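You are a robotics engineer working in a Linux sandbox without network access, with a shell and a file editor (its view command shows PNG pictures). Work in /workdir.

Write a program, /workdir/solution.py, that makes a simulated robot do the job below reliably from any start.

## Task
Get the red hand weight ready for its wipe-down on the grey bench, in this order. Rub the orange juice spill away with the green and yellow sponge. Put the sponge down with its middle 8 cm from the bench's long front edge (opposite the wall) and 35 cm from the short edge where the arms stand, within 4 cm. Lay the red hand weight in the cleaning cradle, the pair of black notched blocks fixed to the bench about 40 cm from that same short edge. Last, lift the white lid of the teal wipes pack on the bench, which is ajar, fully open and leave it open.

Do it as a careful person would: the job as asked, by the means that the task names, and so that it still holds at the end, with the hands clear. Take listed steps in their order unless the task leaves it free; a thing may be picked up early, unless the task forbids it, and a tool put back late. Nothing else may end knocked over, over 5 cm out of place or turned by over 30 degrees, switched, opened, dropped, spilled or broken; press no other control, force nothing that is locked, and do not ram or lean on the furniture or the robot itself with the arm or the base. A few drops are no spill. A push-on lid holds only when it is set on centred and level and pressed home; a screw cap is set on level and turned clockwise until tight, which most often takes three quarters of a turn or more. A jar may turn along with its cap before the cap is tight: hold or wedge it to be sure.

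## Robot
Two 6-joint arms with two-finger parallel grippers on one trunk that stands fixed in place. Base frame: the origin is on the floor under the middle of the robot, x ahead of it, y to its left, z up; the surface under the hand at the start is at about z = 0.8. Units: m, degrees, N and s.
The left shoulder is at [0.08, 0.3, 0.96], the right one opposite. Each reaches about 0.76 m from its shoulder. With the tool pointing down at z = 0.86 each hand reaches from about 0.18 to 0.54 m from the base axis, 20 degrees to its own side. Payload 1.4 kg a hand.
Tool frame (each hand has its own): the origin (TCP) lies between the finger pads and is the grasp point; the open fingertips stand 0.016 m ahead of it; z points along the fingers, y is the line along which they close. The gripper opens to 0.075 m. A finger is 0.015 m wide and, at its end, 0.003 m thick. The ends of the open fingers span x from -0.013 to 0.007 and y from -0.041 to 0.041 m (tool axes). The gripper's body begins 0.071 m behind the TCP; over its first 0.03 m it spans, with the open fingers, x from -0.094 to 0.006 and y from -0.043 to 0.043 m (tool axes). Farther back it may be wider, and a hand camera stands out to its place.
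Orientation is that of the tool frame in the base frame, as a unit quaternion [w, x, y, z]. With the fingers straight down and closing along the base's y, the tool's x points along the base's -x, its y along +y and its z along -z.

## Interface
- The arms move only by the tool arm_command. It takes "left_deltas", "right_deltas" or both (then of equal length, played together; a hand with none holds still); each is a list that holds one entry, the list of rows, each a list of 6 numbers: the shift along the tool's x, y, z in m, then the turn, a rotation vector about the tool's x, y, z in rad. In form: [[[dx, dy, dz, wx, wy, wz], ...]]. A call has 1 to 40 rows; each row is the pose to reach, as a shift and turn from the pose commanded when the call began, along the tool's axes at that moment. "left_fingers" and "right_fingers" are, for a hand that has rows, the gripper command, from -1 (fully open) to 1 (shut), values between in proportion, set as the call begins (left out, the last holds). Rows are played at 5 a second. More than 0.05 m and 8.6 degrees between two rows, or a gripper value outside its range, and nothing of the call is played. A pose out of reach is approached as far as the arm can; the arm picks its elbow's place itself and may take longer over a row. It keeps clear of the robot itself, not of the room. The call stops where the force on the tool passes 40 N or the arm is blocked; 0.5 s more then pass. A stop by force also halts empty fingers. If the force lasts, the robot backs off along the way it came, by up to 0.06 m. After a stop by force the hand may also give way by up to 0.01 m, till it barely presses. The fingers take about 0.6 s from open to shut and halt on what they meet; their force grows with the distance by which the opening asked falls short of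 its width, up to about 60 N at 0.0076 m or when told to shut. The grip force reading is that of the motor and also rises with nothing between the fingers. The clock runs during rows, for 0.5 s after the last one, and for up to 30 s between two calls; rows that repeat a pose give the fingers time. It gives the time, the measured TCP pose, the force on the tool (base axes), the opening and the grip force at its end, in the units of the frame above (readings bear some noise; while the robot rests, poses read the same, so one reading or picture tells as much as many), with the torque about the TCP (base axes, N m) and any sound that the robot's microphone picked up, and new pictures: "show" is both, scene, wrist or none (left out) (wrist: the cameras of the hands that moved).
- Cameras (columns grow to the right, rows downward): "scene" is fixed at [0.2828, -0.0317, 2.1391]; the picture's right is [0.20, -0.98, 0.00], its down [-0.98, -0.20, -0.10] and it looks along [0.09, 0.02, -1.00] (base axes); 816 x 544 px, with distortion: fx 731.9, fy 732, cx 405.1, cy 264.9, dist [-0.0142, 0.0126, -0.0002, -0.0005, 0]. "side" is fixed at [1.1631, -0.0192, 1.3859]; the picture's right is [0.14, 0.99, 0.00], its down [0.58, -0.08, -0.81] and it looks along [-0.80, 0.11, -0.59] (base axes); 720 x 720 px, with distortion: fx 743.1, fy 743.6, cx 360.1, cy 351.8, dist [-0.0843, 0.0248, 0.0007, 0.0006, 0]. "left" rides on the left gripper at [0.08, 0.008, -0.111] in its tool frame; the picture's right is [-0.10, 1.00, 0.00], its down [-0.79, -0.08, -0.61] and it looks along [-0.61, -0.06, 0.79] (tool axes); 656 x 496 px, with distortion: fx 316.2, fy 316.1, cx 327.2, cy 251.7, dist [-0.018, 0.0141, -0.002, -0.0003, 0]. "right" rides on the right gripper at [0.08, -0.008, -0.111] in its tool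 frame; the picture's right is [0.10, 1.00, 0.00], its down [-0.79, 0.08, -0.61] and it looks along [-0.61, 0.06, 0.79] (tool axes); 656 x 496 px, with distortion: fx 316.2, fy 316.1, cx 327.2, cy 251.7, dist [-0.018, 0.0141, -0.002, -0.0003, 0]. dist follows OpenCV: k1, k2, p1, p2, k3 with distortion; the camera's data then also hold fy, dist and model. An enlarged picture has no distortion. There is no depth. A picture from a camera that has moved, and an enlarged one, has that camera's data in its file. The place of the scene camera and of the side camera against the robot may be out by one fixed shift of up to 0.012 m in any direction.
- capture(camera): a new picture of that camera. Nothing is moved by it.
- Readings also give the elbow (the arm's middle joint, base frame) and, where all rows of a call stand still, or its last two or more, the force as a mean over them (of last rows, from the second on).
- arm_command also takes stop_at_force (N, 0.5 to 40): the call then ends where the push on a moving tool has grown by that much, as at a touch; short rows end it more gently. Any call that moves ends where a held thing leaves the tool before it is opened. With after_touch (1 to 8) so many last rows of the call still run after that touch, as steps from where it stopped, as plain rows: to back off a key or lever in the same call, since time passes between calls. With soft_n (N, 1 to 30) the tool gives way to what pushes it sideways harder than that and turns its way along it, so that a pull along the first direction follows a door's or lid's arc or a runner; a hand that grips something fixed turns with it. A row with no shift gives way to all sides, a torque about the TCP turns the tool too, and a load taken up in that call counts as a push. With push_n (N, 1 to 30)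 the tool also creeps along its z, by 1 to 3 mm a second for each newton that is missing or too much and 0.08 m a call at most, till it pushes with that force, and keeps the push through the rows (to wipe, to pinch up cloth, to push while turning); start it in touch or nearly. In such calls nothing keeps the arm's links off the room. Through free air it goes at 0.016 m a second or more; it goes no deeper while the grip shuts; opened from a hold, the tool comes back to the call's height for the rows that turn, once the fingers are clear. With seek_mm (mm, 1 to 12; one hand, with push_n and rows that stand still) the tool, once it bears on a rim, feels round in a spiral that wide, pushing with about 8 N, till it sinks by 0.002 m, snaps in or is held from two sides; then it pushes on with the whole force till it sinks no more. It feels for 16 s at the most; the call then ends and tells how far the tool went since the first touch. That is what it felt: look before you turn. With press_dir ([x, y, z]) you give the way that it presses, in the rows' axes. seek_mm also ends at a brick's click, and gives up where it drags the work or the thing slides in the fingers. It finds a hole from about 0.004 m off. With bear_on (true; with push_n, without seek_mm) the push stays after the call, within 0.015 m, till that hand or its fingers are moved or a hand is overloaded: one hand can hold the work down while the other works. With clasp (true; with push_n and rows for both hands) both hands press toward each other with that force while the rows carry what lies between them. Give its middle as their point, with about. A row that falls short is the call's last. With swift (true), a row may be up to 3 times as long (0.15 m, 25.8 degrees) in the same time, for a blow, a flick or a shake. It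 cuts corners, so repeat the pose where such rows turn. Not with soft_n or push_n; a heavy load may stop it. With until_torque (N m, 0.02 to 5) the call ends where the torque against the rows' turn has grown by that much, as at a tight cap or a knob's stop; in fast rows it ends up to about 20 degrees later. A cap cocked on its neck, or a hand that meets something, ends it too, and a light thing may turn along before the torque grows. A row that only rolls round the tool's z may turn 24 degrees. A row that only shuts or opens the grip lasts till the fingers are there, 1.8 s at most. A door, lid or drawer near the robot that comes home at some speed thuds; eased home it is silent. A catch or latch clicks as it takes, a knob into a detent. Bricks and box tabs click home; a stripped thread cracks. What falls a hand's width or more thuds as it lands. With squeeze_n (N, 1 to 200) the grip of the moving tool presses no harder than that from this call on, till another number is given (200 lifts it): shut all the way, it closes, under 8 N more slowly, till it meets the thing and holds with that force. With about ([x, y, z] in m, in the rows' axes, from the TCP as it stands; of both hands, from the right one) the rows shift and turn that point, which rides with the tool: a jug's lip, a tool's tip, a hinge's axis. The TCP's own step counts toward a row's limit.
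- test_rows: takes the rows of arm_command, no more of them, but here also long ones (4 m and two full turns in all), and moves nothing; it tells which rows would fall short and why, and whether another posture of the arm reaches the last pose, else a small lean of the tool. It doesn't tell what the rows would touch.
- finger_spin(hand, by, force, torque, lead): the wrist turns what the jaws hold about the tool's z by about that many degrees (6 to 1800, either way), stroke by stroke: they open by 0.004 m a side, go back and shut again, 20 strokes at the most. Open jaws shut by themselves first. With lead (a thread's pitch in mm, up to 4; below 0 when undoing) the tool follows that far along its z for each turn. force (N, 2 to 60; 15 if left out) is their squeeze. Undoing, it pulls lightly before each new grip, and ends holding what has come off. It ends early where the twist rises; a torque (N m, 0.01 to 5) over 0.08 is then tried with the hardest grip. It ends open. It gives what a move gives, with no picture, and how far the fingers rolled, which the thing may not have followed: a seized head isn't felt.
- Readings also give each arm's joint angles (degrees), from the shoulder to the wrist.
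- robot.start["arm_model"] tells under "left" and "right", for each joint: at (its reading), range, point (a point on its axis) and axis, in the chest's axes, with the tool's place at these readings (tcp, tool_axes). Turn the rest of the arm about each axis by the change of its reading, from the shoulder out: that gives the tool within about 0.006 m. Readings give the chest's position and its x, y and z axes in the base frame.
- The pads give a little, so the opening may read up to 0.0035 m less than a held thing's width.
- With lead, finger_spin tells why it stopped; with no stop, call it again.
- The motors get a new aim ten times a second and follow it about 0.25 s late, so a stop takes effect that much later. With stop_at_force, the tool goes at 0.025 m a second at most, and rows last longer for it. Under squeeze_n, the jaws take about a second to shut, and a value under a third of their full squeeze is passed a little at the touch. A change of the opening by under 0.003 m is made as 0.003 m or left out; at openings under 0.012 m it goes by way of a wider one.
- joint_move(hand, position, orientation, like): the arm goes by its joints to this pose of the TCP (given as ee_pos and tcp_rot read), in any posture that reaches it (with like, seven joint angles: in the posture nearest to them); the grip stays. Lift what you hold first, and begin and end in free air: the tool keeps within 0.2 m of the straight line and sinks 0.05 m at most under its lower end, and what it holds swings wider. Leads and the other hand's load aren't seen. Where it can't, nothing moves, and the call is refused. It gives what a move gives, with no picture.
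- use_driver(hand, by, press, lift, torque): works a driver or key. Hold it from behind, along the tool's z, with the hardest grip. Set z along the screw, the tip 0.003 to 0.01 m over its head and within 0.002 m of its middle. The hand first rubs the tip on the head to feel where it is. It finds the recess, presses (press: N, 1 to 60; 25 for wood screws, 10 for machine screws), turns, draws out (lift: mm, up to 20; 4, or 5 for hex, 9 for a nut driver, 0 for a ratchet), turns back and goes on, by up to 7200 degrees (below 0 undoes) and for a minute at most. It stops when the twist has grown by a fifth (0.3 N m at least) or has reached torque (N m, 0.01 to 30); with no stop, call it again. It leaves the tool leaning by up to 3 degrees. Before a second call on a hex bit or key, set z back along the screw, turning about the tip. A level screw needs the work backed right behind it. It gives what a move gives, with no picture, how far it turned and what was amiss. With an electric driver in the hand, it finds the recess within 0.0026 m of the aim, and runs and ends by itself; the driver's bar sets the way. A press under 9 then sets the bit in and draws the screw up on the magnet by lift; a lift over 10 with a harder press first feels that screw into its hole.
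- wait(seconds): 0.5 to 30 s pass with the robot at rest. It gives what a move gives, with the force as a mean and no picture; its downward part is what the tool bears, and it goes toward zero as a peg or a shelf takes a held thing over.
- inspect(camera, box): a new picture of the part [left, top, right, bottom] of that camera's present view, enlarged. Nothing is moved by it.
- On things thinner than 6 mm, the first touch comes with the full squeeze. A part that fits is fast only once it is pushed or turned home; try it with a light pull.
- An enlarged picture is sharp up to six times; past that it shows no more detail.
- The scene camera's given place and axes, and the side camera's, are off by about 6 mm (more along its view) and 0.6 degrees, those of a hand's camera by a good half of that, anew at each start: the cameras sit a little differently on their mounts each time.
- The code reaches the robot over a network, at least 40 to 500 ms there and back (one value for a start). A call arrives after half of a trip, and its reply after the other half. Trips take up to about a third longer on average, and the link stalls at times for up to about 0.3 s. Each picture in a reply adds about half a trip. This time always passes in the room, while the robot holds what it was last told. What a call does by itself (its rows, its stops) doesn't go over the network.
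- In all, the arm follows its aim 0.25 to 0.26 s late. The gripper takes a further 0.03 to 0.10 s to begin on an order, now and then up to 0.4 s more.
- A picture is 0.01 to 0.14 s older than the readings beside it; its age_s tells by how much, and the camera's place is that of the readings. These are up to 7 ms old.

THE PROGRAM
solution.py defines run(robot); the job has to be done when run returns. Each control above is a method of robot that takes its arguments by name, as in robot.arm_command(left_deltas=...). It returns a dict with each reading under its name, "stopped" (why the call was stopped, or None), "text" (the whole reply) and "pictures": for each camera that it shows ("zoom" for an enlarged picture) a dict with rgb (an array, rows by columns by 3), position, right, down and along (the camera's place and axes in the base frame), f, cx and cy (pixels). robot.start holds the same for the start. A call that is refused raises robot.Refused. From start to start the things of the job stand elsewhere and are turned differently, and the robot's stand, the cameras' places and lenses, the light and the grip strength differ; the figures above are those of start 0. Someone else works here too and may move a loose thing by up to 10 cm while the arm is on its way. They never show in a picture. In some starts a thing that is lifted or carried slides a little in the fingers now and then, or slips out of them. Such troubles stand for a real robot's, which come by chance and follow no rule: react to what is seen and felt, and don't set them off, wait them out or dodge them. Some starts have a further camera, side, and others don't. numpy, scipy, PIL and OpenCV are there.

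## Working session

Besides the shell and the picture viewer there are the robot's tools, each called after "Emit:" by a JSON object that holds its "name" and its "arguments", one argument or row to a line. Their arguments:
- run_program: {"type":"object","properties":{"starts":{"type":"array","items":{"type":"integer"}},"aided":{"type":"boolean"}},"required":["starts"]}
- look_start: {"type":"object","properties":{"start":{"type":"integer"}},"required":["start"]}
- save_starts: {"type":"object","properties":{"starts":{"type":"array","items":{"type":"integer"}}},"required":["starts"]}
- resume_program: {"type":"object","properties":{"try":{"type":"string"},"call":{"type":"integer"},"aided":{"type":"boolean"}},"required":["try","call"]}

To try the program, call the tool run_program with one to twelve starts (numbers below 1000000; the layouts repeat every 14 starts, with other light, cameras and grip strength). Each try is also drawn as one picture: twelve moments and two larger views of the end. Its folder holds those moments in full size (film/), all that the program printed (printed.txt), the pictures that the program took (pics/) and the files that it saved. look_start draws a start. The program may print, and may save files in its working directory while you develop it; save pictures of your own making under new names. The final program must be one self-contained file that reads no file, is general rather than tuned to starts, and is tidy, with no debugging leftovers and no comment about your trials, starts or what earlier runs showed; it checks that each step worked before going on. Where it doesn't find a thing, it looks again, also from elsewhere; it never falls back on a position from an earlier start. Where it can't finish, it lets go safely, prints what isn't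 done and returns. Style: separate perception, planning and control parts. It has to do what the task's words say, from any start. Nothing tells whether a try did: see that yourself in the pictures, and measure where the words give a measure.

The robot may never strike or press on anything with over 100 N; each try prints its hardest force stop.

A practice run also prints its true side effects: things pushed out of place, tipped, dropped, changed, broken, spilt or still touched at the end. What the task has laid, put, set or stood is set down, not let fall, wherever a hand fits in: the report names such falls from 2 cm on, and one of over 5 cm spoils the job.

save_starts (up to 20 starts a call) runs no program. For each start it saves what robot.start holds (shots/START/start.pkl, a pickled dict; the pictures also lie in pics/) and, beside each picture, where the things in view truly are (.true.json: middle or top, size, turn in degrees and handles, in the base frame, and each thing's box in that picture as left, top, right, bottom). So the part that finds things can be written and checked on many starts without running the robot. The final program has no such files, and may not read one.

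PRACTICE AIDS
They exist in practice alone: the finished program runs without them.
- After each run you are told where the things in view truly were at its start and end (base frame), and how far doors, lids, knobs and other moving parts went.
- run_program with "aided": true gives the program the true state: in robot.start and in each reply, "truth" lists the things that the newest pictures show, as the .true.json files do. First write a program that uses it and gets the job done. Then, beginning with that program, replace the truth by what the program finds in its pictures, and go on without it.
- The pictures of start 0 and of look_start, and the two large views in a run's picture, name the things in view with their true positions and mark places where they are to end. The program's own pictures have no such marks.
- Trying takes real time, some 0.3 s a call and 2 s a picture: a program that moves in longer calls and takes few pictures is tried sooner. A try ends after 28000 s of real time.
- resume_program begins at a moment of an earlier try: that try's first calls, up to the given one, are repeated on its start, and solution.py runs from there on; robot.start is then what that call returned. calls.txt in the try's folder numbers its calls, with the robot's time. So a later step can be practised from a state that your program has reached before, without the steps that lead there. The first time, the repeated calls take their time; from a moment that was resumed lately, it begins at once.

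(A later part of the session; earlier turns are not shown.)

```bash
cd /workdir && ls -la . src dev runs | head -100 && wc -l src/*.py solution.py && cat src/a_geom.py src/b_see.py
```

```text
.:
total 96
drwxr-xr-x  8 agent agent  4096 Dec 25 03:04 .
drwxr-xr-x 22 root  root   4096 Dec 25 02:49 ..
drwxr-xr-x  2 agent agent  4096 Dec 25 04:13 dev
drwxr-xr-x  2 agent agent  4096 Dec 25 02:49 pics
drwxr-xr-x 10 agent agent  4096 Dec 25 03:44 runs
drwxr-xr-x 22 agent agent  4096 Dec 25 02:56 shots
-rw-r--r--  1 agent agent 63444 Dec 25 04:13 solution.py
drwxr-xr-x  2 agent agent  4096 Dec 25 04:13 src
drwxr-xr-x  3 agent agent  4096 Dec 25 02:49 start0

dev:
total 6652
drwxr-xr-x 2 agent agent    4096 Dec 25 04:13 .
drwxr-xr-x 8 agent agent    4096 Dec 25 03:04 ..
-rw-r--r-- 1 agent agent     235 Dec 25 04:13 build.sh
-rw-r--r-- 1 agent agent     933 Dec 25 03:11 col.py
-rw-r--r-- 1 agent agent    3209 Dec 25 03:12 fit1.py
-rw-r--r-- 1 agent agent     417 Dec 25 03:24 fit2.py
-rw-r--r-- 1 agent agent    3583 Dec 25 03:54 fit3.py
-rw-r--r-- 1 agent agent     447 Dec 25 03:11 lib.py
-rw-r--r-- 1 agent agent 1439834 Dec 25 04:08 m1.png
-rw-r--r-- 1 agent agent 1649175 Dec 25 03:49 m2.png
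-rw-r--r-- 1 agent agent 3637323 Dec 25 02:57 m3.png
-rw-r--r-- 1 agent agent     743 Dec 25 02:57 mont.py
-rw-r--r-- 1 agent agent    1693 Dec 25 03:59 mount.pkl
-rw-r--r-- 1 agent agent    1451 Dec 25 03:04 reach.py
-rw-r--r-- 1 agent agent     830 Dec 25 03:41 reach2.py
-rw-r--r-- 1 agent agent     691 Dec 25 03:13 seg.py
-rw-r--r-- 1 agent agent     649 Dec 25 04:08 t2.py
-rw-r--r-- 1 agent agent     762 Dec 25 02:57 tab.py
-rw-r--r-- 1 agent agent    1934 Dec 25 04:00 tfind.py
-rw-r--r-- 1 agent agent     863 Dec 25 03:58 tips.py
-rw-r--r-- 1 agent agent    1732 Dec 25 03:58 tips2.py
-rw-r--r-- 1 agent agent    1937 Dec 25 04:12 tplan.py

runs:
total 40
drwxr-xr-x 10 agent agent 4096 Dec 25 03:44 .
drwxr-xr-x  8 agent agent 4096 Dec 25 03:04 ..
drwxr-xr-x  4 agent agent 4096 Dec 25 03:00 002_start0
drwxr-xr-x  4 agent agent 4096 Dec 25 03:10 003_start0
drwxr-xr-x  4 agent agent 4096 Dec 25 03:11 003_start8
drwxr-xr-x  4 agent agent 4096 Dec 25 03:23 004_start8
drwxr-xr-x  4 agent agent 4096 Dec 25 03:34 005_start8
drwxr-xr-x  4 agent agent 4096 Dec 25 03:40 006_start6
drwxr-xr-x  4 agent agent 4096 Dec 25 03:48 007_start10
drwxr-xr-x  4 agent agent 4096 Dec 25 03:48 007_start9

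src:
total 104
drwxr-xr-x 2 agent agent  4096 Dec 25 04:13 .
drwxr-xr-x 8 agent agent  4096 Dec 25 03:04 ..
-rw-r--r-- 1 agent agent  5685 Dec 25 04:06 a_geom.py
-rw-r--r-- 1 agent agent  5022 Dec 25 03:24 b_see.py
-rw-r--r-- 1 agent agent 12044 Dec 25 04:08 c_find.py
-rw-r--r-- 1 agent agent 15805 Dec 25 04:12 d_plan.py
-rw-r--r-- 1 agent agent  7771 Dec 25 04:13 e_arm.py
-rw-r--r-- 1 agent agent 13238 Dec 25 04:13 f_job.py
-rw-r--r-- 1 agent agent  3109 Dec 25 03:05 x_ctl0.py
-rw-r--r-- 1 agent agent  1186 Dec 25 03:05 x_e1.py
-rw-r--r-- 1 agent agent  1908 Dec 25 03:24 x_e2.py
-rw-r--r-- 1 agent agent  2849 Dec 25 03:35 x_e3.py
-rw-r--r-- 1 agent agent  3241 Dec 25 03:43 x_e4.py
-rw-r--r-- 1 agent agent  2891 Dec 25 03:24 x_reg.py
-rw-r--r-- 1 agent agent  3879 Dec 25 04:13 z_dev.py
   143 src/a_geom.py
   100 src/b_see.py
   237 src/c_find.py
   323 src/d_plan.py
   172 src/e_arm.py
   293 src/f_job.py
    59 src/x_ctl0.py
    14 src/x_e1.py
    28 src/x_e2.py
    45 src/x_e3.py
    43 src/x_e4.py
    41 src/x_reg.py
    65 src/z_dev.py
  1333 solution.py
  2896 total
import itertools
import math
from dataclasses import dataclass, replace

import cv2
import numpy as np
from scipy.optimize import least_squares
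from scipy.spatial.transform import Rotation

UP = np.array([0.0, 0.0, 1.0])
BENCH_Z = 0.8


# ---------------------------------------------------------------- geometry

def rot(axis, degrees):
    c, s = math.cos(math.radians(degrees)), math.sin(math.radians(degrees))
    if axis == "x":
        return np.array([[1, 0, 0], [0, c, -s], [0, s, c]])
    if axis == "y":
        return np.array([[c, 0, s], [0, 1, 0], [-s, 0, c]])
    return np.array([[c, -s, 0], [s, c, 0], [0, 0, 1]])


def pose(position=(0, 0, 0), rotation=None):
    T = np.eye(4)
    T[:3, 3] = position
    if rotation is not None:
        T[:3, :3] = rotation
    return T


def level_pose(position, yaw):
    return pose(position, rot("z", yaw))


def inverse(T):
    return pose(-T[:3, :3].T @ T[:3, 3], T[:3, :3].T)


def apply(T, points):
    return np.asarray(points) @ T[:3, :3].T + T[:3, 3]


def shifted(T, shift):
    return pose(T[:3, 3] + shift, T[:3, :3])


def nudged(T, step):
    """T shifted by step[:3] and turned about its own origin by the rotation vector step[3:], in base axes."""
    return pose(T[:3, 3] + step[:3], cv2.Rodrigues(np.array(step[3:], float))[0] @ T[:3, :3])


def difference(A, B):
    """The step that nudges A onto B."""
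    return np.r_[B[:3, 3] - A[:3, 3], Rotation.from_matrix(B[:3, :3] @ A[:3, :3].T).as_rotvec()]


def yaw_of(T):
    return math.degrees(math.atan2(T[1, 0], T[0, 0]))


def wrap(degrees, period=360.0):
    return (degrees + period / 2) % period - period / 2


def grid(xs, ys, zs):
    return np.array(list(itertools.product(xs, ys, zs)), float)


def between(a, b, count):
    return np.linspace(np.asarray(a, float), np.asarray(b, float), count)


def tool_pose(position, heading, tilt, lean=0):
    """Fingers down, swung by tilt toward the heading, then by lean about the heading's line."""
    return pose(position, rot("z", heading) @ rot("x", lean) @ rot("y", 180 - tilt))


def backed(T, distance):
    """The tool pose T drawn back along its fingers."""
    return shifted(T, -distance * T[:3, 2])


class Kinematics:
    """Closed-form model of one arm. Joints: pan, shoulder, elbow, pitch, swing, roll (degrees).

    error is the step from the tool's pose as read to its pose among the things as the cameras place them."""

    def __init__(self, start, side):
        model = start["arm_model"][side]
        chest = pose(start["chest position"], np.array(start["chest axes"]).T)
        p = apply(chest, model["point"])
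        tool = chest @ pose(model["tcp"], np.array(model["tool_axes"]).T)
        swing_axis = chest[:3, :3] @ model["axis"][5]
        wrist = p[5] + swing_axis * ((p[6] - p[5]) @ swing_axis)
        self.base = np.array([p[0, 0], p[0, 1], p[1, 2]])
        self.lead = np.linalg.norm(p[1] - self.base)
        self.upper, self.fore, self.drop = (np.linalg.norm(b - a) for a, b in ((p[1], p[3]), (p[3], p[4]), (p[4], wrist)))
        bend = math.degrees(math.acos((p[3] - p[1]) @ (p[4] - p[3]) / self.upper / self.fore))
        self.straight = model["at"][3] - bend
        self.tip = tool[:3, :3].T @ (tool[:3, 3] - wrist)
        span = np.array(model["range"])
        self.low = np.array([-140, span[1, 0], self.straight, span[4, 0], span[5, 0] - 90, span[6, 0]])
        self.high = np.array([140, span[1, 1], span[3, 1], span[4, 1], span[5, 1] - 90, span[6, 1]])
        self.error = np.zeros(6)

    def forward(self, q):
        slopes = np.radians([q[1], q[1] + q[2] - self.straight, q[1] + q[2] + q[3]])
        lengths = np.array([self.upper, self.fore, self.drop])
        wrist = self.base + rot("z", q[0]) @ [self.lead + lengths @ np.sin(slopes), 0, lengths @ np.cos(slopes)]
        R = rot("z", q[0]) @ rot("y", q[1] + q[2] + q[3]) @ rot("x", q[4]) @ rot("z", q[5])
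        return pose(wrist + R @ self.tip, R)

    def solve(self, T):
        """Joint angles for a tool pose, and roughly how far (m) it lies within the arm's range."""
        w = T[:3, 3] - T[:3, :3] @ self.tip - self.base
        pan = math.degrees(math.atan2(w[1], w[0]))
        M = rot("z", -pan) @ T[:3, :3]
        pitch = math.atan2(M[0, 2], M[2, 2]) % (2 * math.pi)
        out = math.hypot(w[0], w[1]) - self.lead - self.drop * math.sin(pitch)
        up = w[2] - self.drop * math.cos(pitch)
        cosine = (out ** 2 + up ** 2 - self.upper ** 2 - self.fore ** 2) / (2 * self.upper * self.fore)
        bend = math.acos(min(1.0, max(-1.0, cosine)))
        shoulder = math.atan2(out, up) - math.atan2(self.fore * math.sin(bend), self.upper + self.fore * math.cos(bend))
        shoulder, elbow = math.degrees(shoulder), math.degrees(bend) + self.straight
        swing = -math.degrees(math.asin(min(1.0, max(-1.0, M[1, 2]))))
        q = np.array([pan, shoulder, elbow, math.degrees(pitch) - shoulder - elbow, swing,
                      math.degrees(math.atan2(M[1, 0], M[1, 1]))])
        room = np.minimum(q - self.low, self.high - q)
        return q, min(self.upper + self.fore - math.hypot(out, up), 0.0015 * room.min() if bend else 0.0)

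    def raised(self, q, z):
        """The posture q with the shoulder turned up until the TCP is at least at the height z."""
        x, _, h = rot("z", -q[0]) @ (self.forward(q)[:3, 3] - self.base) - [self.lead, 0, 0]
        turn = math.asin(min(1.0, (z - self.base[2]) / math.hypot(x, h))) - math.atan2(h, x)
        return q - [0, max(0.0, math.degrees(turn)), 0, 0, 0, 0]

    def reach(self, T):
        return self.solve(nudged(T, -self.error))

    def place(self, q):
        return nudged(self.forward(q), self.error)


# ---------------------------------------------------------------- perception: pictures and outlines

# name: hue range (degrees), least saturation, least chroma as a share of the bench's brightness
COLOURS = {
    "red": (-22, 13, 0.45, 0.20),
    "orange": (15, 42, 0.16, 0.14),
    "yellow": (36, 75, 0.33, 0.09),
    "green": (75, 165, 0.11, 0.06),
    "teal": (168, 202, 0.38, 0.20),
}


class View:
    """One picture, undistorted and white-balanced, with its camera."""

    def __init__(self, picture):
        axes = np.column_stack([picture["right"], picture["down"], picture["along"]])
        self.frame = pose(picture["position"], Rotation.from_matrix(axes).as_matrix())
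        self.focal = np.array([picture["f"], picture.get("fy", picture["f"])], float)
        self.centre = np.array([picture["cx"], picture["cy"]], float)
        rgb = np.asarray(picture["rgb"], np.float32)
        self.valid = np.ones(rgb.shape[:2], np.uint8)
        if picture.get("dist") is not None:
            K = np.array([[self.focal[0], 0, self.centre[0]], [0, self.focal[1], self.centre[1]], [0, 0, 1]])
            maps = cv2.initUndistortRectifyMap(K, np.array(picture["dist"], float), None, K, rgb.shape[1::-1], cv2.CV_32FC1)
            rgb = cv2.remap(rgb, *maps, cv2.INTER_LINEAR, borderMode=cv2.BORDER_REPLICATE)
            self.valid = cv2.remap(self.valid, *maps, cv2.INTER_NEAREST)
        rgb = cv2.GaussianBlur(rgb, (0, 0), 0.9)
        sample = rgb[::4, ::4].reshape(-1, 3)
        grey = sample[np.ptp(sample, axis=1) < 0.3 * sample.max(axis=1)]
        level = grey.mean(axis=1)
        low, high = np.percentile(level, [70, 92])
        self.rgb = rgb / np.median(grey[(level >= low) & (level <= high)], axis=0).astype(np.float32)
        self.hue, self.saturation, self.value = cv2.split(cv2.cvtColor(self.rgb, cv2.COLOR_RGB2HSV))

    def project(self, points, frame=None):
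        local = apply(inverse(self.frame if frame is None else frame), points)
        return local[..., :2] / np.maximum(local[..., 2:], 0.01) * self.focal + self.centre

    def on_plane(self, pixels, z):
        pixels = np.asarray(pixels, float)
        rays = np.concatenate([(pixels - self.centre) / self.focal, np.ones_like(pixels[..., :1])], -1) @ self.frame[:3, :3].T
        return self.frame[:3, 3] + rays * (z - self.frame[2, 3]) / np.minimum(rays[..., 2:], -1e-3)

    def mask(self, *colours):
        found = np.zeros(self.valid.shape, bool)
        for name in colours:
            if name == "black":
                found |= self.value < 0.42
                continue
            low, high, saturation, chroma = COLOURS[name]
            found |= (((self.hue - low) % 360 <= high - low) & (self.saturation > saturation)
                      & (self.saturation * self.value > chroma))
        return cv2.morphologyEx(found.astype(np.uint8) & self.valid, cv2.MORPH_OPEN, np.ones((3, 3), np.uint8))

    def paint(self, parts, frame=None):
        """The pixels that convex parts (arrays of points in the base frame) would cover."""
        canvas = np.zeros(self.valid.shape, np.uint8)
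        for part in parts:
            corners = np.clip(self.project(part, frame), -1e4, 1e4)
            cv2.fillConvexPoly(canvas, cv2.convexHull(np.round(corners).astype(np.int32)), 1)
        return canvas


def grown(mask, pixels):
    return cv2.dilate(mask, cv2.getStructuringElement(cv2.MORPH_ELLIPSE, (2 * pixels + 1,) * 2))


def blobs(mask, least=25):
    """The mask's connected pieces with their holes filled, largest first."""
    contours = cv2.findContours(mask, cv2.RETR_EXTERNAL, cv2.CHAIN_APPROX_SIMPLE)[0]
    for contour in sorted(contours, key=cv2.contourArea, reverse=True):
        if cv2.contourArea(contour) >= least:
            yield cv2.drawContours(np.zeros_like(mask), [contour], -1, 1, cv2.FILLED)


def outline(view, mask, hidden=None, most=220):
    """Points on the mask's border, but for those where the picture ends or something stands in front."""
    blind = 1 - view.valid
    blind[[0, -1]] = 1
    blind[:, [0, -1]] = 1
    blind = grown(blind if hidden is None else blind | hidden, 3)
    contours = cv2.findContours(mask, cv2.RETR_EXTERNAL, cv2.CHAIN_APPROX_NONE)[0]
    points = np.vstack([c[:, 0] for c in contours] + [np.zeros((0, 2), int)])
    points = points[blind[points[:, 1], points[:, 0]] == 0]
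    return points[::len(points) // most + 1].astype(float)


def outline_misfit(view, points, parts, frame=None):
    """Signed distances (pixels) from outline points to the silhouette of convex parts."""
    distances = []
    for part in parts:
        corners = view.project(part, frame)
        corners = corners[cv2.convexHull(corners.astype(np.float32), returnPoints=False)[:, 0]]
        edges = np.roll(corners, -1, axis=0) - corners
        normals = edges[:, ::-1] * [1, -1] / (np.linalg.norm(edges, axis=1, keepdims=True) + 1e-9)
        distances.append((points @ normals.T - (corners * normals).sum(axis=1)).max(axis=1))
    return np.min(distances, axis=0) + 0.5
```

```bash
cd /workdir && cat src/c_find.py
```

```text
# ---------------------------------------------------------------- perception: the things of the job

def ring(x, radius, corners):
    angles = np.arange(corners) * 2 * np.pi / corners
    return np.c_[np.full(corners, x), radius * np.cos(angles), radius * np.sin(angles)]


def slab(half_x, half_y, radius, heights):
    """Outlines of a rounded rectangle, in order, at each of the heights."""
    angles = np.radians([quarter + step for quarter in (0, 90, 180, 270) for step in (1, 23, 45, 67, 89)])
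    way = np.c_[np.cos(angles), np.sin(angles)]
    flat = np.sign(way) * [half_x - radius, half_y - radius] + radius * way
    return np.vstack([np.c_[flat, np.full(len(flat), z)] for z in heights])


@dataclass(frozen=True, eq=False)
class Shape:
    """A thing's colours, its convex parts (x is its long way) and its origin's height over the bench."""
    name: str
    colours: tuple
    parts: list
    rest: float = 0.0

    def at(self, T):
        return [apply(T, part) for part in self.parts]


HEAD = np.vstack([ring(0.046, 0.0255, 6), ring(0.0505, 0.03, 6), ring(0.078, 0.03, 6), ring(0.0826, 0.0255, 6)])
HANDLE = np.vstack([ring(x, 0.015 - 1.2 * x * x, 12) for x in (-0.05, -0.025, 0, 0.025, 0.05)])
WEIGHT = Shape("weight", ("red",), [HEAD, HEAD * [-1, 1, 1], HANDLE], 0.026)
SPONGE = Shape("sponge", ("green", "yellow"), [np.vstack([slab(0.045, 0.03, 0.008, [-0.014, 0.014]),
                                                          slab(0.043, 0.028, 0.007, [-0.016, 0.016])])], 0.016)
PACK = Shape("pack", ("teal",), [np.vstack([slab(0.08, 0.04, 0.01, [0.001]), slab(0.082, 0.055, 0.01, [0.01, 0.028]),
                                            slab(0.07, 0.04, 0.01, [0.044]),
                                            grid([-0.111, 0.111], [-0.058, 0.058], [0.0236])])])
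RAMP = np.array([(x, y, z) for x in (0.061, 0.105) for y, z in ((0, 0), (0.014, 0.004), (0.051, 0.024), (0.065, 0.019), (0.065, 0))])
CRADLE = Shape("cradle", ("black",), [RAMP * [a, b, 1] for a in (1, -1) for b in (1, -1)]
               + [grid([0.061 * a, 0.105 * a], [-0.065, 0.065], [0, 0.004]) for a in (1, -1)])
CRADLE_SEAT = 0.004
HINGE = np.array([0.0, -0.037, 0.05])
LID_RIM = slab(0.054, 0.0365, 0.014, [0.003]) + [0, 0.0365, 0]
LID_AJAR, LID_OPEN = 30.0, 150.0
FINGER_EDGES = np.array([[(0.008, 0.0105, -0.03), (0.008, 0, 0.015)], [(-0.004, 0, 0.015), (-0.0105, 0, 0.008)],
                         [(-0.0105, 0, 0.008), (-0.045, 0, -0.03)]])


def lid_pose(pack, angle):
    """The lid's frame: x along the hinge, y toward its tab."""
    return pack @ pose(HINGE, rot("x", angle))


def sample(image, pixels):
    """The image's values at an array of pixel positions."""
    flat = np.asarray(pixels, np.float32).reshape(-1, pixels.shape[-2], 2)
    values = cv2.remap(image, flat[..., 0], flat[..., 1], cv2.INTER_LINEAR, borderMode=cv2.BORDER_REPLICATE)
    return values.reshape(pixels.shape[:-1] + image.shape[2:])


def pixels_of(mask):
    return np.argwhere(mask)[:, ::-1]


def footprint(view, mask, z):
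    """Middle, length, width and yaw of the rectangle round a mask, laid on the plane at z."""
    points = view.on_plane(cv2.convexHull(pixels_of(mask))[:, 0], z)[:, :2]
    middle, sides, yaw = cv2.minAreaRect(points.astype(np.float32))
    return np.array(middle), max(sides), min(sides), yaw if sides[0] > sides[1] else yaw + 90


def colour_mask(view, shape):
    return cv2.morphologyEx(view.mask(*shape.colours), cv2.MORPH_CLOSE, np.ones((5, 5), np.uint8))


def shape_outline(view, shape, mask, hidden=None):
    """The outline to fit a shape to; the pack's print and lid notch its mask, so only its hull counts."""
    points = outline(view, mask, hidden)
    if shape is PACK and len(points):
        hull = cv2.convexHull(pixels_of(mask))
        points = points[[cv2.pointPolygonTest(hull, tuple(point), True) < 1.5 for point in points]]
    return points


def robust_fit(misfit, guess):
    for scale in (20, 1):
        guess = least_squares(misfit, guess, loss="soft_l1", f_scale=scale, x_scale=0.01, max_nfev=30).x
    return guess


def fit_on_plane(view, shape, mask, guess, hidden=None):
    """The pose, shifted and turned about the vertical from a guess, that best explains the mask, and its misfit (m)."""
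    points = shape_outline(view, shape, mask, hidden)
    if len(points) < 25:
        return guess, math.inf
    pixel = np.linalg.norm(guess[:3, 3] - view.frame[:3, 3]) / view.focal[0]

    def moved(x):
        return nudged(guess, np.array([x[0], x[1], 0, 0, 0, x[2]]))

    def misfit(x):
        blur = x[3] / pixel
        return np.r_[outline_misfit(view, points, shape.at(moved(x))) - blur, x[:3] / [0.02, 0.02, 0.3], 4 * blur]

    x = robust_fit(misfit, np.zeros(4))
    return moved(x), np.percentile(abs(misfit(x)[:-4]), 75) * pixel


def find(view, shape, within):
    """The pose of a thing lying on the bench, or None. within(point) tells where it may be."""
    length, width = np.ptp(np.vstack(shape.parts), axis=0)[:2]
    pieces = [(mask, footprint(view, mask, BENCH_Z + 0.025)[0]) for mask in blobs(colour_mask(view, shape), 100)]
    pieces = [piece for piece in pieces if within(piece[1])][:4]
    groups = [sum(mask for mask, b in pieces if np.linalg.norm(a - b) < 0.85 * length) for _, a in pieces[:1]]
    best, least = None, 0.0045
    for mask in [mask for mask, _ in pieces] + groups:
        middle, long, wide, yaw = footprint(view, mask, BENCH_Z + 0.025)
        if not (0.8 < long / length < 1.6 and 0.6 < wide / width < 1.9):
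            continue
        for turn in (0, 90) if long < 1.3 * wide else (0,):
            T, misfit = fit_on_plane(view, shape, mask, level_pose([*middle, BENCH_Z + shape.rest], yaw + turn))
            if misfit < least:
                best, least = T, misfit
    return best


def find_cradle(view):
    """The nearest pair of empty black blocks side by side; the frame's y points toward the arms."""
    blocks = [(mask, *footprint(view, mask, BENCH_Z + 0.012)) for mask in blobs(view.mask("black"), 200)]
    blocks = [block for block in blocks if 0.11 < block[2] < 0.17 and 0.035 < block[3] < 0.075]
    found = []
    for a, b in itertools.combinations(blocks, 2):
        apart = a[1] - b[1]
        if abs(np.linalg.norm(apart) - 0.166) < 0.02 and abs(wrap(a[4] - b[4], 180)) < 15:
            yaw = math.degrees(math.atan2(apart[1], apart[0])) % 180
            T, misfit = fit_on_plane(view, CRADLE, a[0] | b[0], level_pose([*(a[1] + b[1]) / 2, BENCH_Z], yaw))
            if misfit < 0.0045:
                found.append(T)
    return min(found, key=lambda T: T[0, 3], default=None)


def find_bench(view, cradle):
    """The bench's frame at the corner of its front and short edges: x along the front edge, y out over it."""
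    frame = cradle @ pose(rotation=rot("z", -90))
    distances, corner = np.arange(0.15, 0.65, 0.003), []
    for outward, ends in (([-1, 0, 0], ([0, -0.2, 0], [0, 0.35, 0])), ([0, 1, 0], ([-0.3, 0, 0], [0.15, 0, 0]))):
        points = apply(frame, distances[:, None, None] * outward + between(*ends, 80))
        brightness = np.percentile(sample(view.value, view.project(points)), 60, axis=1)
        edges = [k for k in range(10, len(distances) - 10) if brightness[k:k + 10].max() < 0.72 < brightness[k - 10:k - 3].max()]
        if not edges:
            return None
        corner.append(distances[edges[0]] * np.array(outward))
    return frame @ pose(sum(corner))


def facing_arms(pack):
    """The pack's pose with its y, the side where the lid gapes, toward the arms."""
    return level_pose(pack[:3, 3], yaw_of(pack) % 180)


def find_spill(view, within, covered):
    """Points round the juice on the bench, with its glint; none if it is clean. covered: parts that stand in the way."""
    free = 1 - grown(view.paint(covered), 3)
    juice = view.mask("orange") & free
    glint = (view.value > 1.45).astype(np.uint8) & free
    pieces = [piece for piece in blobs(grown(juice | glint, 1), 12) if (piece & juice).any()]
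    rims = [view.on_plane(cv2.convexHull(pixels_of(piece))[:, 0], BENCH_Z) for piece in pieces]
    rims = [rim for rim in rims if within(rim.mean(axis=0)) and 0.004 < np.ptp(rim, axis=0).max() < 0.2]
    return np.vstack([rim for rim in rims if np.linalg.norm(rim.mean(axis=0) - rims[0].mean(axis=0)) < 0.1] + [np.zeros((0, 3))])


def measure_lid(view, pack):
    """The lid's angle: the one at which its rim runs along the strongest edges of the picture."""
    angles = np.arange(0.0, LID_OPEN + 7, 2)
    rim = np.vstack([between(a, b, 1 + int(np.linalg.norm(b - a) / 0.002)) for a, b in zip(LID_RIM, np.roll(LID_RIM, -1, axis=0))])
    rim = rim[rim[:, 1] > 0.02]
    outward = np.sign(rim - [0, 0.035, 0.003]) * (abs(rim - [0, 0.035, 0]) > [0.042, 0.027, 1])
    image = np.log(view.rgb + 0.1)
    strength = []
    for angle in angles:
        inside, outside = (sample(image, view.project(apply(lid_pose(pack, angle), rim + d * outward))) for d in (-0.002, 0.002))
        strength.append(np.minimum(np.linalg.norm(inside - outside, axis=1), 0.35).mean())
    return angles[np.argmax(strength)], strength


def find_mount(view, tool, width):
    """The hand camera's true place in the tool frame, from the open fingers' edges, and how clear these were."""
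    mount = inverse(tool) @ view.frame
    points, normals = [], []
    for side in (1, -1):
        edges = (FINGER_EDGES + [0, width / 2, 0]) * [1, side, 1]
        inside = view.project(edges.mean(axis=(0, 1)), mount)
        for a, b in edges:
            start, end = view.project(np.array([a, b]), mount)
            normal = (end - start)[::-1] * [1, -1] / np.linalg.norm(end - start)
            count = 2 + int(np.linalg.norm(end - start) / 4)
            points.append(between(a, b, count))
            normals += [normal * np.sign(normal @ (start - inside))] * count
    points, normals = np.vstack(points), np.array(normals)
    brightness = np.log(view.value + 0.1)
    shift = np.zeros(3)
    for step, reach in ((0.0015, 9), (0.0004, 4)):
        shifts = shift + step * grid(*[range(-reach, reach + 1)] * 3)
        pixels = view.project(points - shifts[:, None], mount)
        contrast = np.clip(sample(brightness, pixels + 2 * normals) - sample(brightness, pixels - 2 * normals), -0.1, 0.6).mean(axis=1)
        shift = shifts[contrast.argmax()]
    return shifted(mount, shift), contrast.max()


def hand_mask(view, tool, width):
    """The pixels that the dark fingers and gripper body take up."""
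    parts = [grid([-0.1, 0.012], [side * (width / 2 - 0.008), side * (width / 2 + 0.04)], [-0.08, 0.022]) for side in (1, -1)]
    parts.append(grid([-0.1, 0.01], [-0.08, 0.08], [-0.1, -0.05]))
    dark = (view.value < 0.55) & (view.saturation * view.value < 0.1)
    return grown(dark.astype(np.uint8) & view.paint([apply(tool, part) for part in parts]), 2)


def mask_near(view, shape, T, pixels):
    """The pieces of the thing's colour that lie mostly within so many pixels of where it is expected."""
    expected = grown(view.paint(shape.at(T)), pixels)
    pieces = [piece for piece in blobs(colour_mask(view, shape), 100) if (piece & expected).sum() > 0.4 * piece.sum()]
    return sum(pieces, np.zeros_like(expected))


def register(view, tool, width, shape, T):
    """The step from the believed to the true tool pose, seen by the hand camera against a thing at T; or None."""
    mount = inverse(tool) @ view.frame
    points = shape_outline(view, shape, mask_near(view, shape, T, 40), hand_mask(view, tool, width))
    if len(points) < 40:
        return None
    parts = shape.at(T)
    spread = np.array([0.006, 0.006, 0.004, 0.015, 0.015, 0.03])
    step = robust_fit(lambda x: np.r_[outline_misfit(view, points, parts, nudged(tool, x) @ mount), x / spread], np.zeros(6))
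    misfit = np.percentile(abs(outline_misfit(view, points, parts, nudged(tool, step) @ mount)), 70)
    view.misfit = misfit
    plausible = np.all(abs(step) < [0.045, 0.045, 0.03, 0.16, 0.16, 0.3])
    return step if plausible and misfit < (5 if shape is PACK else 2.5) else None
```

```bash
cd /workdir && cat src/d_plan.py
```

```text
# ---------------------------------------------------------------- planning

SPONGE_GOAL = np.array([0.35, -0.08, SPONGE.rest])
SEAT = pose([0, 0, CRADLE_SEAT + WEIGHT.rest])
OPEN, AROUND_HANDLE, OFF_HANDLE, ON_SPONGE, SHUT = 0.075, 0.06, 0.044, 0.038, 0.0
HOVER = 0.045
LEAST_EASE, GOOD_EASE = 0.1, 0.48


@dataclass
class Scene:
    """Where things are. things maps each loose shape that lies on the bench to its pose."""
    bench: np.ndarray
    cradle: np.ndarray
    things: dict
    spill: np.ndarray
    lid: float = LID_AJAR

    def on_bench(self, point, margin=0.0):
        x, y, _ = apply(inverse(self.bench), [point[0], point[1], BENCH_Z])
        return margin < x < 0.7 and -0.62 < y < -margin

    def sponge_goal(self):
        return apply(self.bench, SPONGE_GOAL)

    def with_thing(self, shape, T):
        return replace(self, things={**self.things, shape: T})

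    def without(self, shape):
        return replace(self, things={other: T for other, T in self.things.items() if other is not shape})


@dataclass
class Plan:
    """Tool poses and how easy they are: 1 is well within reach and clear of everything, 0 is just impossible."""
    ease: float = -math.inf
    poses: tuple = ()
    hold: np.ndarray = None
    tilt: float = 0.0
    lean: float = 0.0


def easiest(plans):
    return max(plans, key=lambda plan: plan.ease, default=Plan())


def hand_points(width):
    """Points over the hand's surface, in the tool frame."""
    fingers = np.vstack([between((x0, width / 2 + y0, 0.016), (x1, width / 2 + y1, -0.06), 7)
                         for x0, x1 in ((0.007, 0.007), (-0.005, -0.08)) for y0, y1 in ((0, 0), (0.003, 0.033))])
    body = grid(np.linspace(-0.094, 0.006, 4), np.linspace(-1, 1, 4) * max(0.045, width / 2 + 0.033), [-0.065, -0.1])
    wrist = grid([-0.09, 0], [-0.045, 0.045], [-0.15, -0.2])
    camera = apply(pose([0.08, 0, -0.111], rot("y", -38)), grid([-0.013, 0.013], [-0.021, 0, 0.021], [-0.025, 0.003]))
    return np.vstack([fingers, fingers * [1, -1, 1], body, wrist, camera])


class Room:
    """What stands on the bench, as boxes. The parts of the bench beyond the job count as cluttered."""

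    def __init__(self, scene, without=None):
        parts = [(scene.cradle, grid([-0.6, -0.21], [-0.6, 0.42], [0, 0.125])),
                 (scene.cradle, grid([-0.6, -0.125], [-0.6, 0], [0, 0.02])),
                 (scene.cradle, grid([-0.6, 0.14], [-0.6, -0.11], [0, 0.125]))]
        parts += [(scene.cradle, part) for part in CRADLE.parts]
        parts += [(T, part) for shape, T in scene.things.items() if shape is not without for part in shape.parts]
        if PACK in scene.things and without is not PACK:
            parts.append((lid_pose(scene.things[PACK], scene.lid), grid([-0.055, 0.055], [0, 0.083], [-0.002, 0.008])))
        self.frames = np.array([inverse(T @ pose((part.min(axis=0) + part.max(axis=0)) / 2)) for T, part in parts])
        self.halves = np.array([np.ptp(part, axis=0) / 2 for _, part in parts])

    def clearance(self, points):
        """Each point's distance from the nearest box, below zero inside it."""
        beyond = abs(points @ self.frames[:, :3, :3].transpose(0, 2, 1) + self.frames[:, None, :3, 3]) - self.halves[:, None]
        return (np.linalg.norm(np.maximum(beyond, 0), axis=2) + np.minimum(beyond.max(axis=2), 0)).min(axis=0)


def ease_of(arm, room, poses, points):
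    """Points far behind the fingertips need more room, as the hand's angle is uncertain; the tips may graze the bench."""
    ease = 1.0
    for T in poses:
        ease = min(ease, arm.reach(T)[1] / 0.025)
        if ease < 0:
            return ease - 1
    behind = np.maximum(0.016 - points[:, 2], 0)
    for T in poses:
        placed = apply(T, points)
        gaps = np.minimum(room.clearance(placed), placed[:, 2] - BENCH_Z + np.maximum(0.006 - 0.1 * behind, 0))
        ease = min(ease, (gaps / (0.01 + 0.07 * behind)).min())
    return ease


def plan_route(arm, room, start, end, points):
    """Postures from start to end that pass over everything, no higher than is needed."""

    def gap(postures):
        placed = np.vstack([apply(arm.place(q), points) for q in postures])
        return min(room.clearance(placed).min(), placed[:, 2].min() - BENCH_Z)

    straight = list(between(start, end, 30))
    margin = 0.035 if abs(end - start).max() > 25 else np.clip(gap([start, end]) - 0.003, 0.005, 0.035)
    if gap(straight) > margin:
        return straight
    for height in BENCH_Z + np.arange(0.07, 0.31, 0.015):
        over = [arm.raised(q, height) for q in straight]
        if gap(over) > 0.035:
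            break
    return [start] + over + [end]


def above(T, height):
    return shifted(T, height * UP)


def far_view(grasp):
    return above(shifted(grasp, 0.02 * grasp[:3, 0] - 0.075 * grasp[:3, 2]), 0.035)


def near_view(grasp):
    return backed(grasp, 0.06)


def taking(grasp):
    return grasp, near_view(grasp), far_view(grasp), above(grasp, HOVER)


def putting(place):
    return place, backed(place, 0.06), above(place, HOVER)


def detour(arm, posture, T):
    """A small cost for the turning of joints that it takes to get to T."""
    return abs(arm.reach(T)[0] - posture).max() / 1500


def bearing(arm, point):
    return math.degrees(math.atan2(point[1] - arm.base[1], point[0] - arm.base[0]))


# The sponge is taken across its width, the hand tilted as far as the spill's distance calls for.

def sponge_grip(tilt, twist=0, lean=0):
    return tool_pose([-0.02 * tilt / 45, 0, 0.007], twist, tilt, lean)


def plan_wipe(arm, scene, hold):
    """Sideways strokes, to and fro in three lanes, that carry the sponge past the juice on all sides."""
    room, grip = Room(scene, SPONGE), inverse(hold)
    points = np.vstack([hand_points(ON_SPONGE), apply(hold, grid([-0.045, 0, 0.045], [-0.03, 0.03], [0.004]))])
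    plans = []
    for turn, overlap in itertools.product(range(-60, 61, 12), (0.025, 0.015, 0.005)):
        frame = level_pose([0, 0, BENCH_Z + SPONGE.rest], bearing(arm, scene.spill.mean(axis=0)) + turn)
        spill = apply(inverse(frame), scene.spill)[:, :2]
        middle = (spill.min(axis=0) + spill.max(axis=0)) / 2
        u, v = np.maximum(np.ptp(spill, axis=0) / 2 - [0.045, 0.03] + [0.8 * overlap, 1.4 * overlap], [0.003, 0.025])
        strokes = [(0, 1), (0, -1), (0, 1), (1, 1), (1, -1), (1, 1), (-1, 1), (-1, -1), (-1, 1), (0, 1), (0, -1), (0, 0)]
        poses = [frame @ pose([middle[0] + a * u, middle[1] + b * v, 0]) @ grip for a, b in strokes]
        ease = ease_of(arm, room, [poses[k] for k in (3, 4, 6, 7)] + [above(poses[0], HOVER)], points)
        plans.append(Plan(ease - 15 * (0.025 - overlap) - abs(turn) / 1000, poses))
    return easiest(plans)


def plan_sponge_put(arm, scene, hold, point):
    room, points = Room(scene, SPONGE), hand_points(OPEN)
    points = np.vstack([points, apply(hold, grid([-0.045, 0.045], [-0.03, 0.03], [0.004]))])
    plans = []
    for turn, short in itertools.product(range(-48, 49, 12), (0, 0.01)):
        T = level_pose(point, bearing(arm, point) + turn) @ pose([-short, 0, 0]) @ inverse(hold)
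        plans.append(Plan(ease_of(arm, room, [T, above(T, HOVER)], points) - abs(turn) / 600 - 15 * short, [T]))
    return easiest(plans)


def sponge_tilts(arm, scene):
    """For each tilt of the hand, how easy the rest of the sponge's work is with it."""
    eases = {}
    for tilt in range(10, 46, 5):
        hold = inverse(sponge_grip(tilt))
        eases[tilt] = plan_sponge_put(arm, scene, hold, scene.sponge_goal()).ease
        if len(scene.spill):
            eases[tilt] = min(eases[tilt], plan_wipe(arm, scene, hold).ease)
    return eases


def plan_sponge_grasp(arm, scene, posture, tilts=None):
    room, points, plans = Room(scene, SPONGE), hand_points(OPEN), []
    for (tilt, later), flip in itertools.product((tilts or sponge_tilts(arm, scene)).items(), (0, 180)):
        for twist, lean in itertools.product((0, -7, 7), (0, -5, 5, -10, 10)) if later > 0 else ():
            T = above(scene.things[SPONGE], abs(lean) * 0.0004) @ level_pose([0, 0, 0], flip) @ sponge_grip(tilt, twist, lean)
            ease = min(later, ease_of(arm, room, taking(T), points))
            cost = abs(twist) / 50 + abs(lean) / 80 + tilt / 500 + detour(arm, posture, T)
            plans.append(Plan(ease - cost, [T], inverse(sponge_grip(tilt))))
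    return easiest(plans)


def plan_sponge_turn(arm, scene, posture):
    """A push with shut fingers on one end of the sponge's near side that swings it round to where it can be taken."""
    sponge, room, tilts, plans = scene.things[SPONGE], Room(scene, SPONGE), sponge_tilts(arm, scene), []
    outward = bearing(arm, sponge[:3, 3])
    frame = level_pose(sponge[:3, 3], outward + wrap(yaw_of(sponge) + 90 - outward, 180))
    for end, angle in itertools.product((1, -1), (35, 50, 65)):
        pivot = frame @ pose([0, -0.024 * end, 0])
        after = pivot @ level_pose([0, 0, 0], -0.8 * end * angle) @ inverse(pivot) @ sponge
        if not scene.on_bench(after[:3, 3], 0.025) or room.clearance(apply(after, grid([-0.045, 0.045], [-0.03, 0.03], [0]))).min() < 0:
            continue
        later = plan_sponge_grasp(arm, scene.with_thing(SPONGE, after), posture, tilts).ease
        for tilt in (15, 25, 35, 45):
            touch = np.array([-0.034 - 0.016 * math.sin(math.radians(tilt)), 0.057 * end, 0.008])
            poses = [pivot @ tool_pose(touch - [0.012, 0, 0], 0, tilt)]
            poses += [pivot @ tool_pose(rot("z", -end * a) @ touch, -end * a / 2, tilt) for a in np.linspace(0, angle, 8)]
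            ease = ease_of(arm, room, poses[::4] + list(taking(poses[0])), hand_points(SHUT))
            plans.append(Plan(min(ease, later) - angle / 500, poses))
    return easiest(plans)


# The weight is taken by its handle: the hand's tilt along it stays, its lean round it is free.

def weight_grip(T, flip, tilt, lean):
    return backed(level_pose(T[:3, 3], yaw_of(T) + flip) @ tool_pose([0, 0, 0], 0, tilt, lean), 0.002)


def weight_puts(arm, scene, target, tilt, leans):
    room, points = Room(scene, WEIGHT), hand_points(OFF_HANDLE)
    places = [(lean, weight_grip(target, flip, tilt, lean)) for flip in (0, 180) for lean in leans]
    return [Plan(ease_of(arm, room, putting(T), points), [T], tilt=tilt, lean=lean) for lean, T in places]


def cradle_puts(arm, scene):
    """For each tilt of the hand, the ways to lay the weight in the cradle."""
    return {tilt: weight_puts(arm, scene, scene.cradle @ SEAT, tilt, range(-55, 56, 5)) for tilt in range(-10, 36, 5)}


def flattest(puts, lean):
    """The easiest of these ways for a weight taken with that lean, preferring one that lays it on a flat of its heads."""
    return easiest(replace(put, ease=put.ease - abs(wrap(put.lean - lean, 60)) / 200) for put in puts if put.ease > 0)


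def weight_grasps(arm, scene, tilts, leans):
    room, points, T = Room(scene, WEIGHT), hand_points(AROUND_HANDLE), scene.things[WEIGHT]
    for flip, tilt, lean in itertools.product((0, 180), tilts, leans):
        grasp = weight_grip(T, flip, tilt, lean)
        ease = ease_of(arm, room, taking(grasp), points)
        if ease > 0:
            yield Plan(ease - abs(lean) / 300, [grasp], inverse(grasp) @ T, tilt, lean)


def plan_weight_grasp(arm, scene, posture, puts=None):
    """A grasp with which this arm can go on to the cradle."""
    puts = puts or cradle_puts(arm, scene)
    tilts = [tilt for tilt in puts if easiest(puts[tilt]).ease > 0]
    return easiest(replace(grasp, ease=min(grasp.ease, flattest(puts[grasp.tilt], grasp.lean).ease) - detour(arm, posture, grasp.poses[0]))
                   for grasp in weight_grasps(arm, scene, tilts, range(-24, 25, 6)))


def plan_weight_move(arm, scene, posture, target):
    """A grasp with which this arm can lay the weight at the target; the poses are the grasp and the place."""
    plans = []
    for grasp in weight_grasps(arm, scene, range(-10, 36, 9), (-12, 0, 12)):
        put = easiest(weight_puts(arm, scene, target, grasp.tilt, [grasp.lean]))
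        cost = detour(arm, posture, grasp.poses[0]) + detour(arm, arm.reach(grasp.poses[0])[0], put.poses[0])
        plans.append(replace(grasp, ease=min(grasp.ease, put.ease) - cost, poses=grasp.poses + put.poses))
    return easiest(plans)


def rate_sponge(arm, scene, posture):
    """How easily the sponge is taken and used, if need be after turning it."""
    ease = plan_sponge_grasp(arm, scene, posture).ease
    return ease if ease > GOOD_EASE else max(ease, plan_sponge_turn(arm, scene, posture).ease)


def sponge_lanes(arm, scene):
    """Points along the strips of bench that the hand passes low over when it works with the sponge."""
    ends = [scene.things[SPONGE][:3, 3], scene.sponge_goal(), *scene.spill[::4]]
    return np.vstack([apply(level_pose(end, bearing(arm, end)), between([0, 0, 0], [-0.17, 0, 0], 6)) for end in ends])


def free_spots(scene, toward, keep_off):
    """Poses for the weight on bare bench, away from the points keep_off and pointing roughly at an arm, nearest first."""
    room, body = Room(scene, WEIGHT), grid(np.linspace(-0.083, 0.083, 6), [-0.03, 0.03], [0])
    middles = apply(scene.bench, grid(np.arange(0.045, 0.36, 0.02), np.arange(-0.5, -0.06, 0.02), [WEIGHT.rest]))
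    for middle in sorted(middles, key=lambda point: np.linalg.norm(point - toward.base)):
        for turn in (0, 18, -18, 36):
            T = level_pose(middle, bearing(toward, middle) + turn)
            points = apply(T, body)
            if (room.clearance(points - 0.015 * UP).min() > 0.025 and all(scene.on_bench(point, 0.012) for point in points)
                    and np.linalg.norm(points[:, :2] - keep_off[:, None, :2], axis=2).min() > 0.035):
                yield T


def plan_staging(giver, taker, scene, posture, for_sponge):
    """Where the giver is to lay the weight so that the taker can bring it to the cradle, or None.

    With for_sponge, what counts most is that it is out of the way of the giver's work with the sponge."""
    puts = cradle_puts(taker, scene)
    keep_off = sponge_lanes(giver, scene) if for_sponge else scene.sponge_goal()[None]
    options = []
    for target in itertools.islice(free_spots(scene, taker, keep_off), 30):
        after = scene.with_thing(WEIGHT, target)
        move = plan_weight_move(giver, scene, posture, target).ease
        onward = plan_weight_grasp(taker, after, taker.reach(tool_pose(target[:3, 3], yaw_of(target), 25))[0], puts).ease
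        if move > LEAST_EASE and (for_sponge or onward > LEAST_EASE):
            options.append((min(move, max(onward, 0)), target))
    options.sort(key=lambda option: -option[0])
    if for_sponge:
        options = [(rate_sponge(giver, scene.with_thing(WEIGHT, T), posture) + min(ease, 0.6), T) for ease, T in options[:6]]
    return max(options, key=lambda option: option[0], default=(0, None))[1]


# The lid is swung over by the tips of the shut fingers, slipped in under it.

def plan_lid(arm, scene):
    """Poses: a view of the pack, the way in under the lid, and the arc to a little past its stop."""
    pack, plans = scene.things[PACK], []
    room = Room(scene, PACK)
    for turn, tilt in itertools.product((0, -15, 15), (58, 50, 42)):
        heading = yaw_of(pack) - 90 + turn
        arc = [backed(tool_pose(apply(lid_pose(pack, angle), [0, 0.058, 0]), heading, np.interp(angle, [18, 150], [tilt, 35])), 0.016)
               for angle in np.linspace(18, LID_OPEN + 14, 20)]
        entry = shifted(arc[0], 0.035 * pack[:3, 1])
        poses = [above(shifted(arc[0], 0.075 * pack[:3, 1]), 0.03), entry] + arc
        ease = ease_of(arm, room, poses[:2] + arc[::6] + [above(arc[-1], HOVER)], hand_points(SHUT))
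        plans.append(Plan(ease - abs(turn) / 100 - (58 - tilt) / 80, poses))
    return easiest(plans)
```

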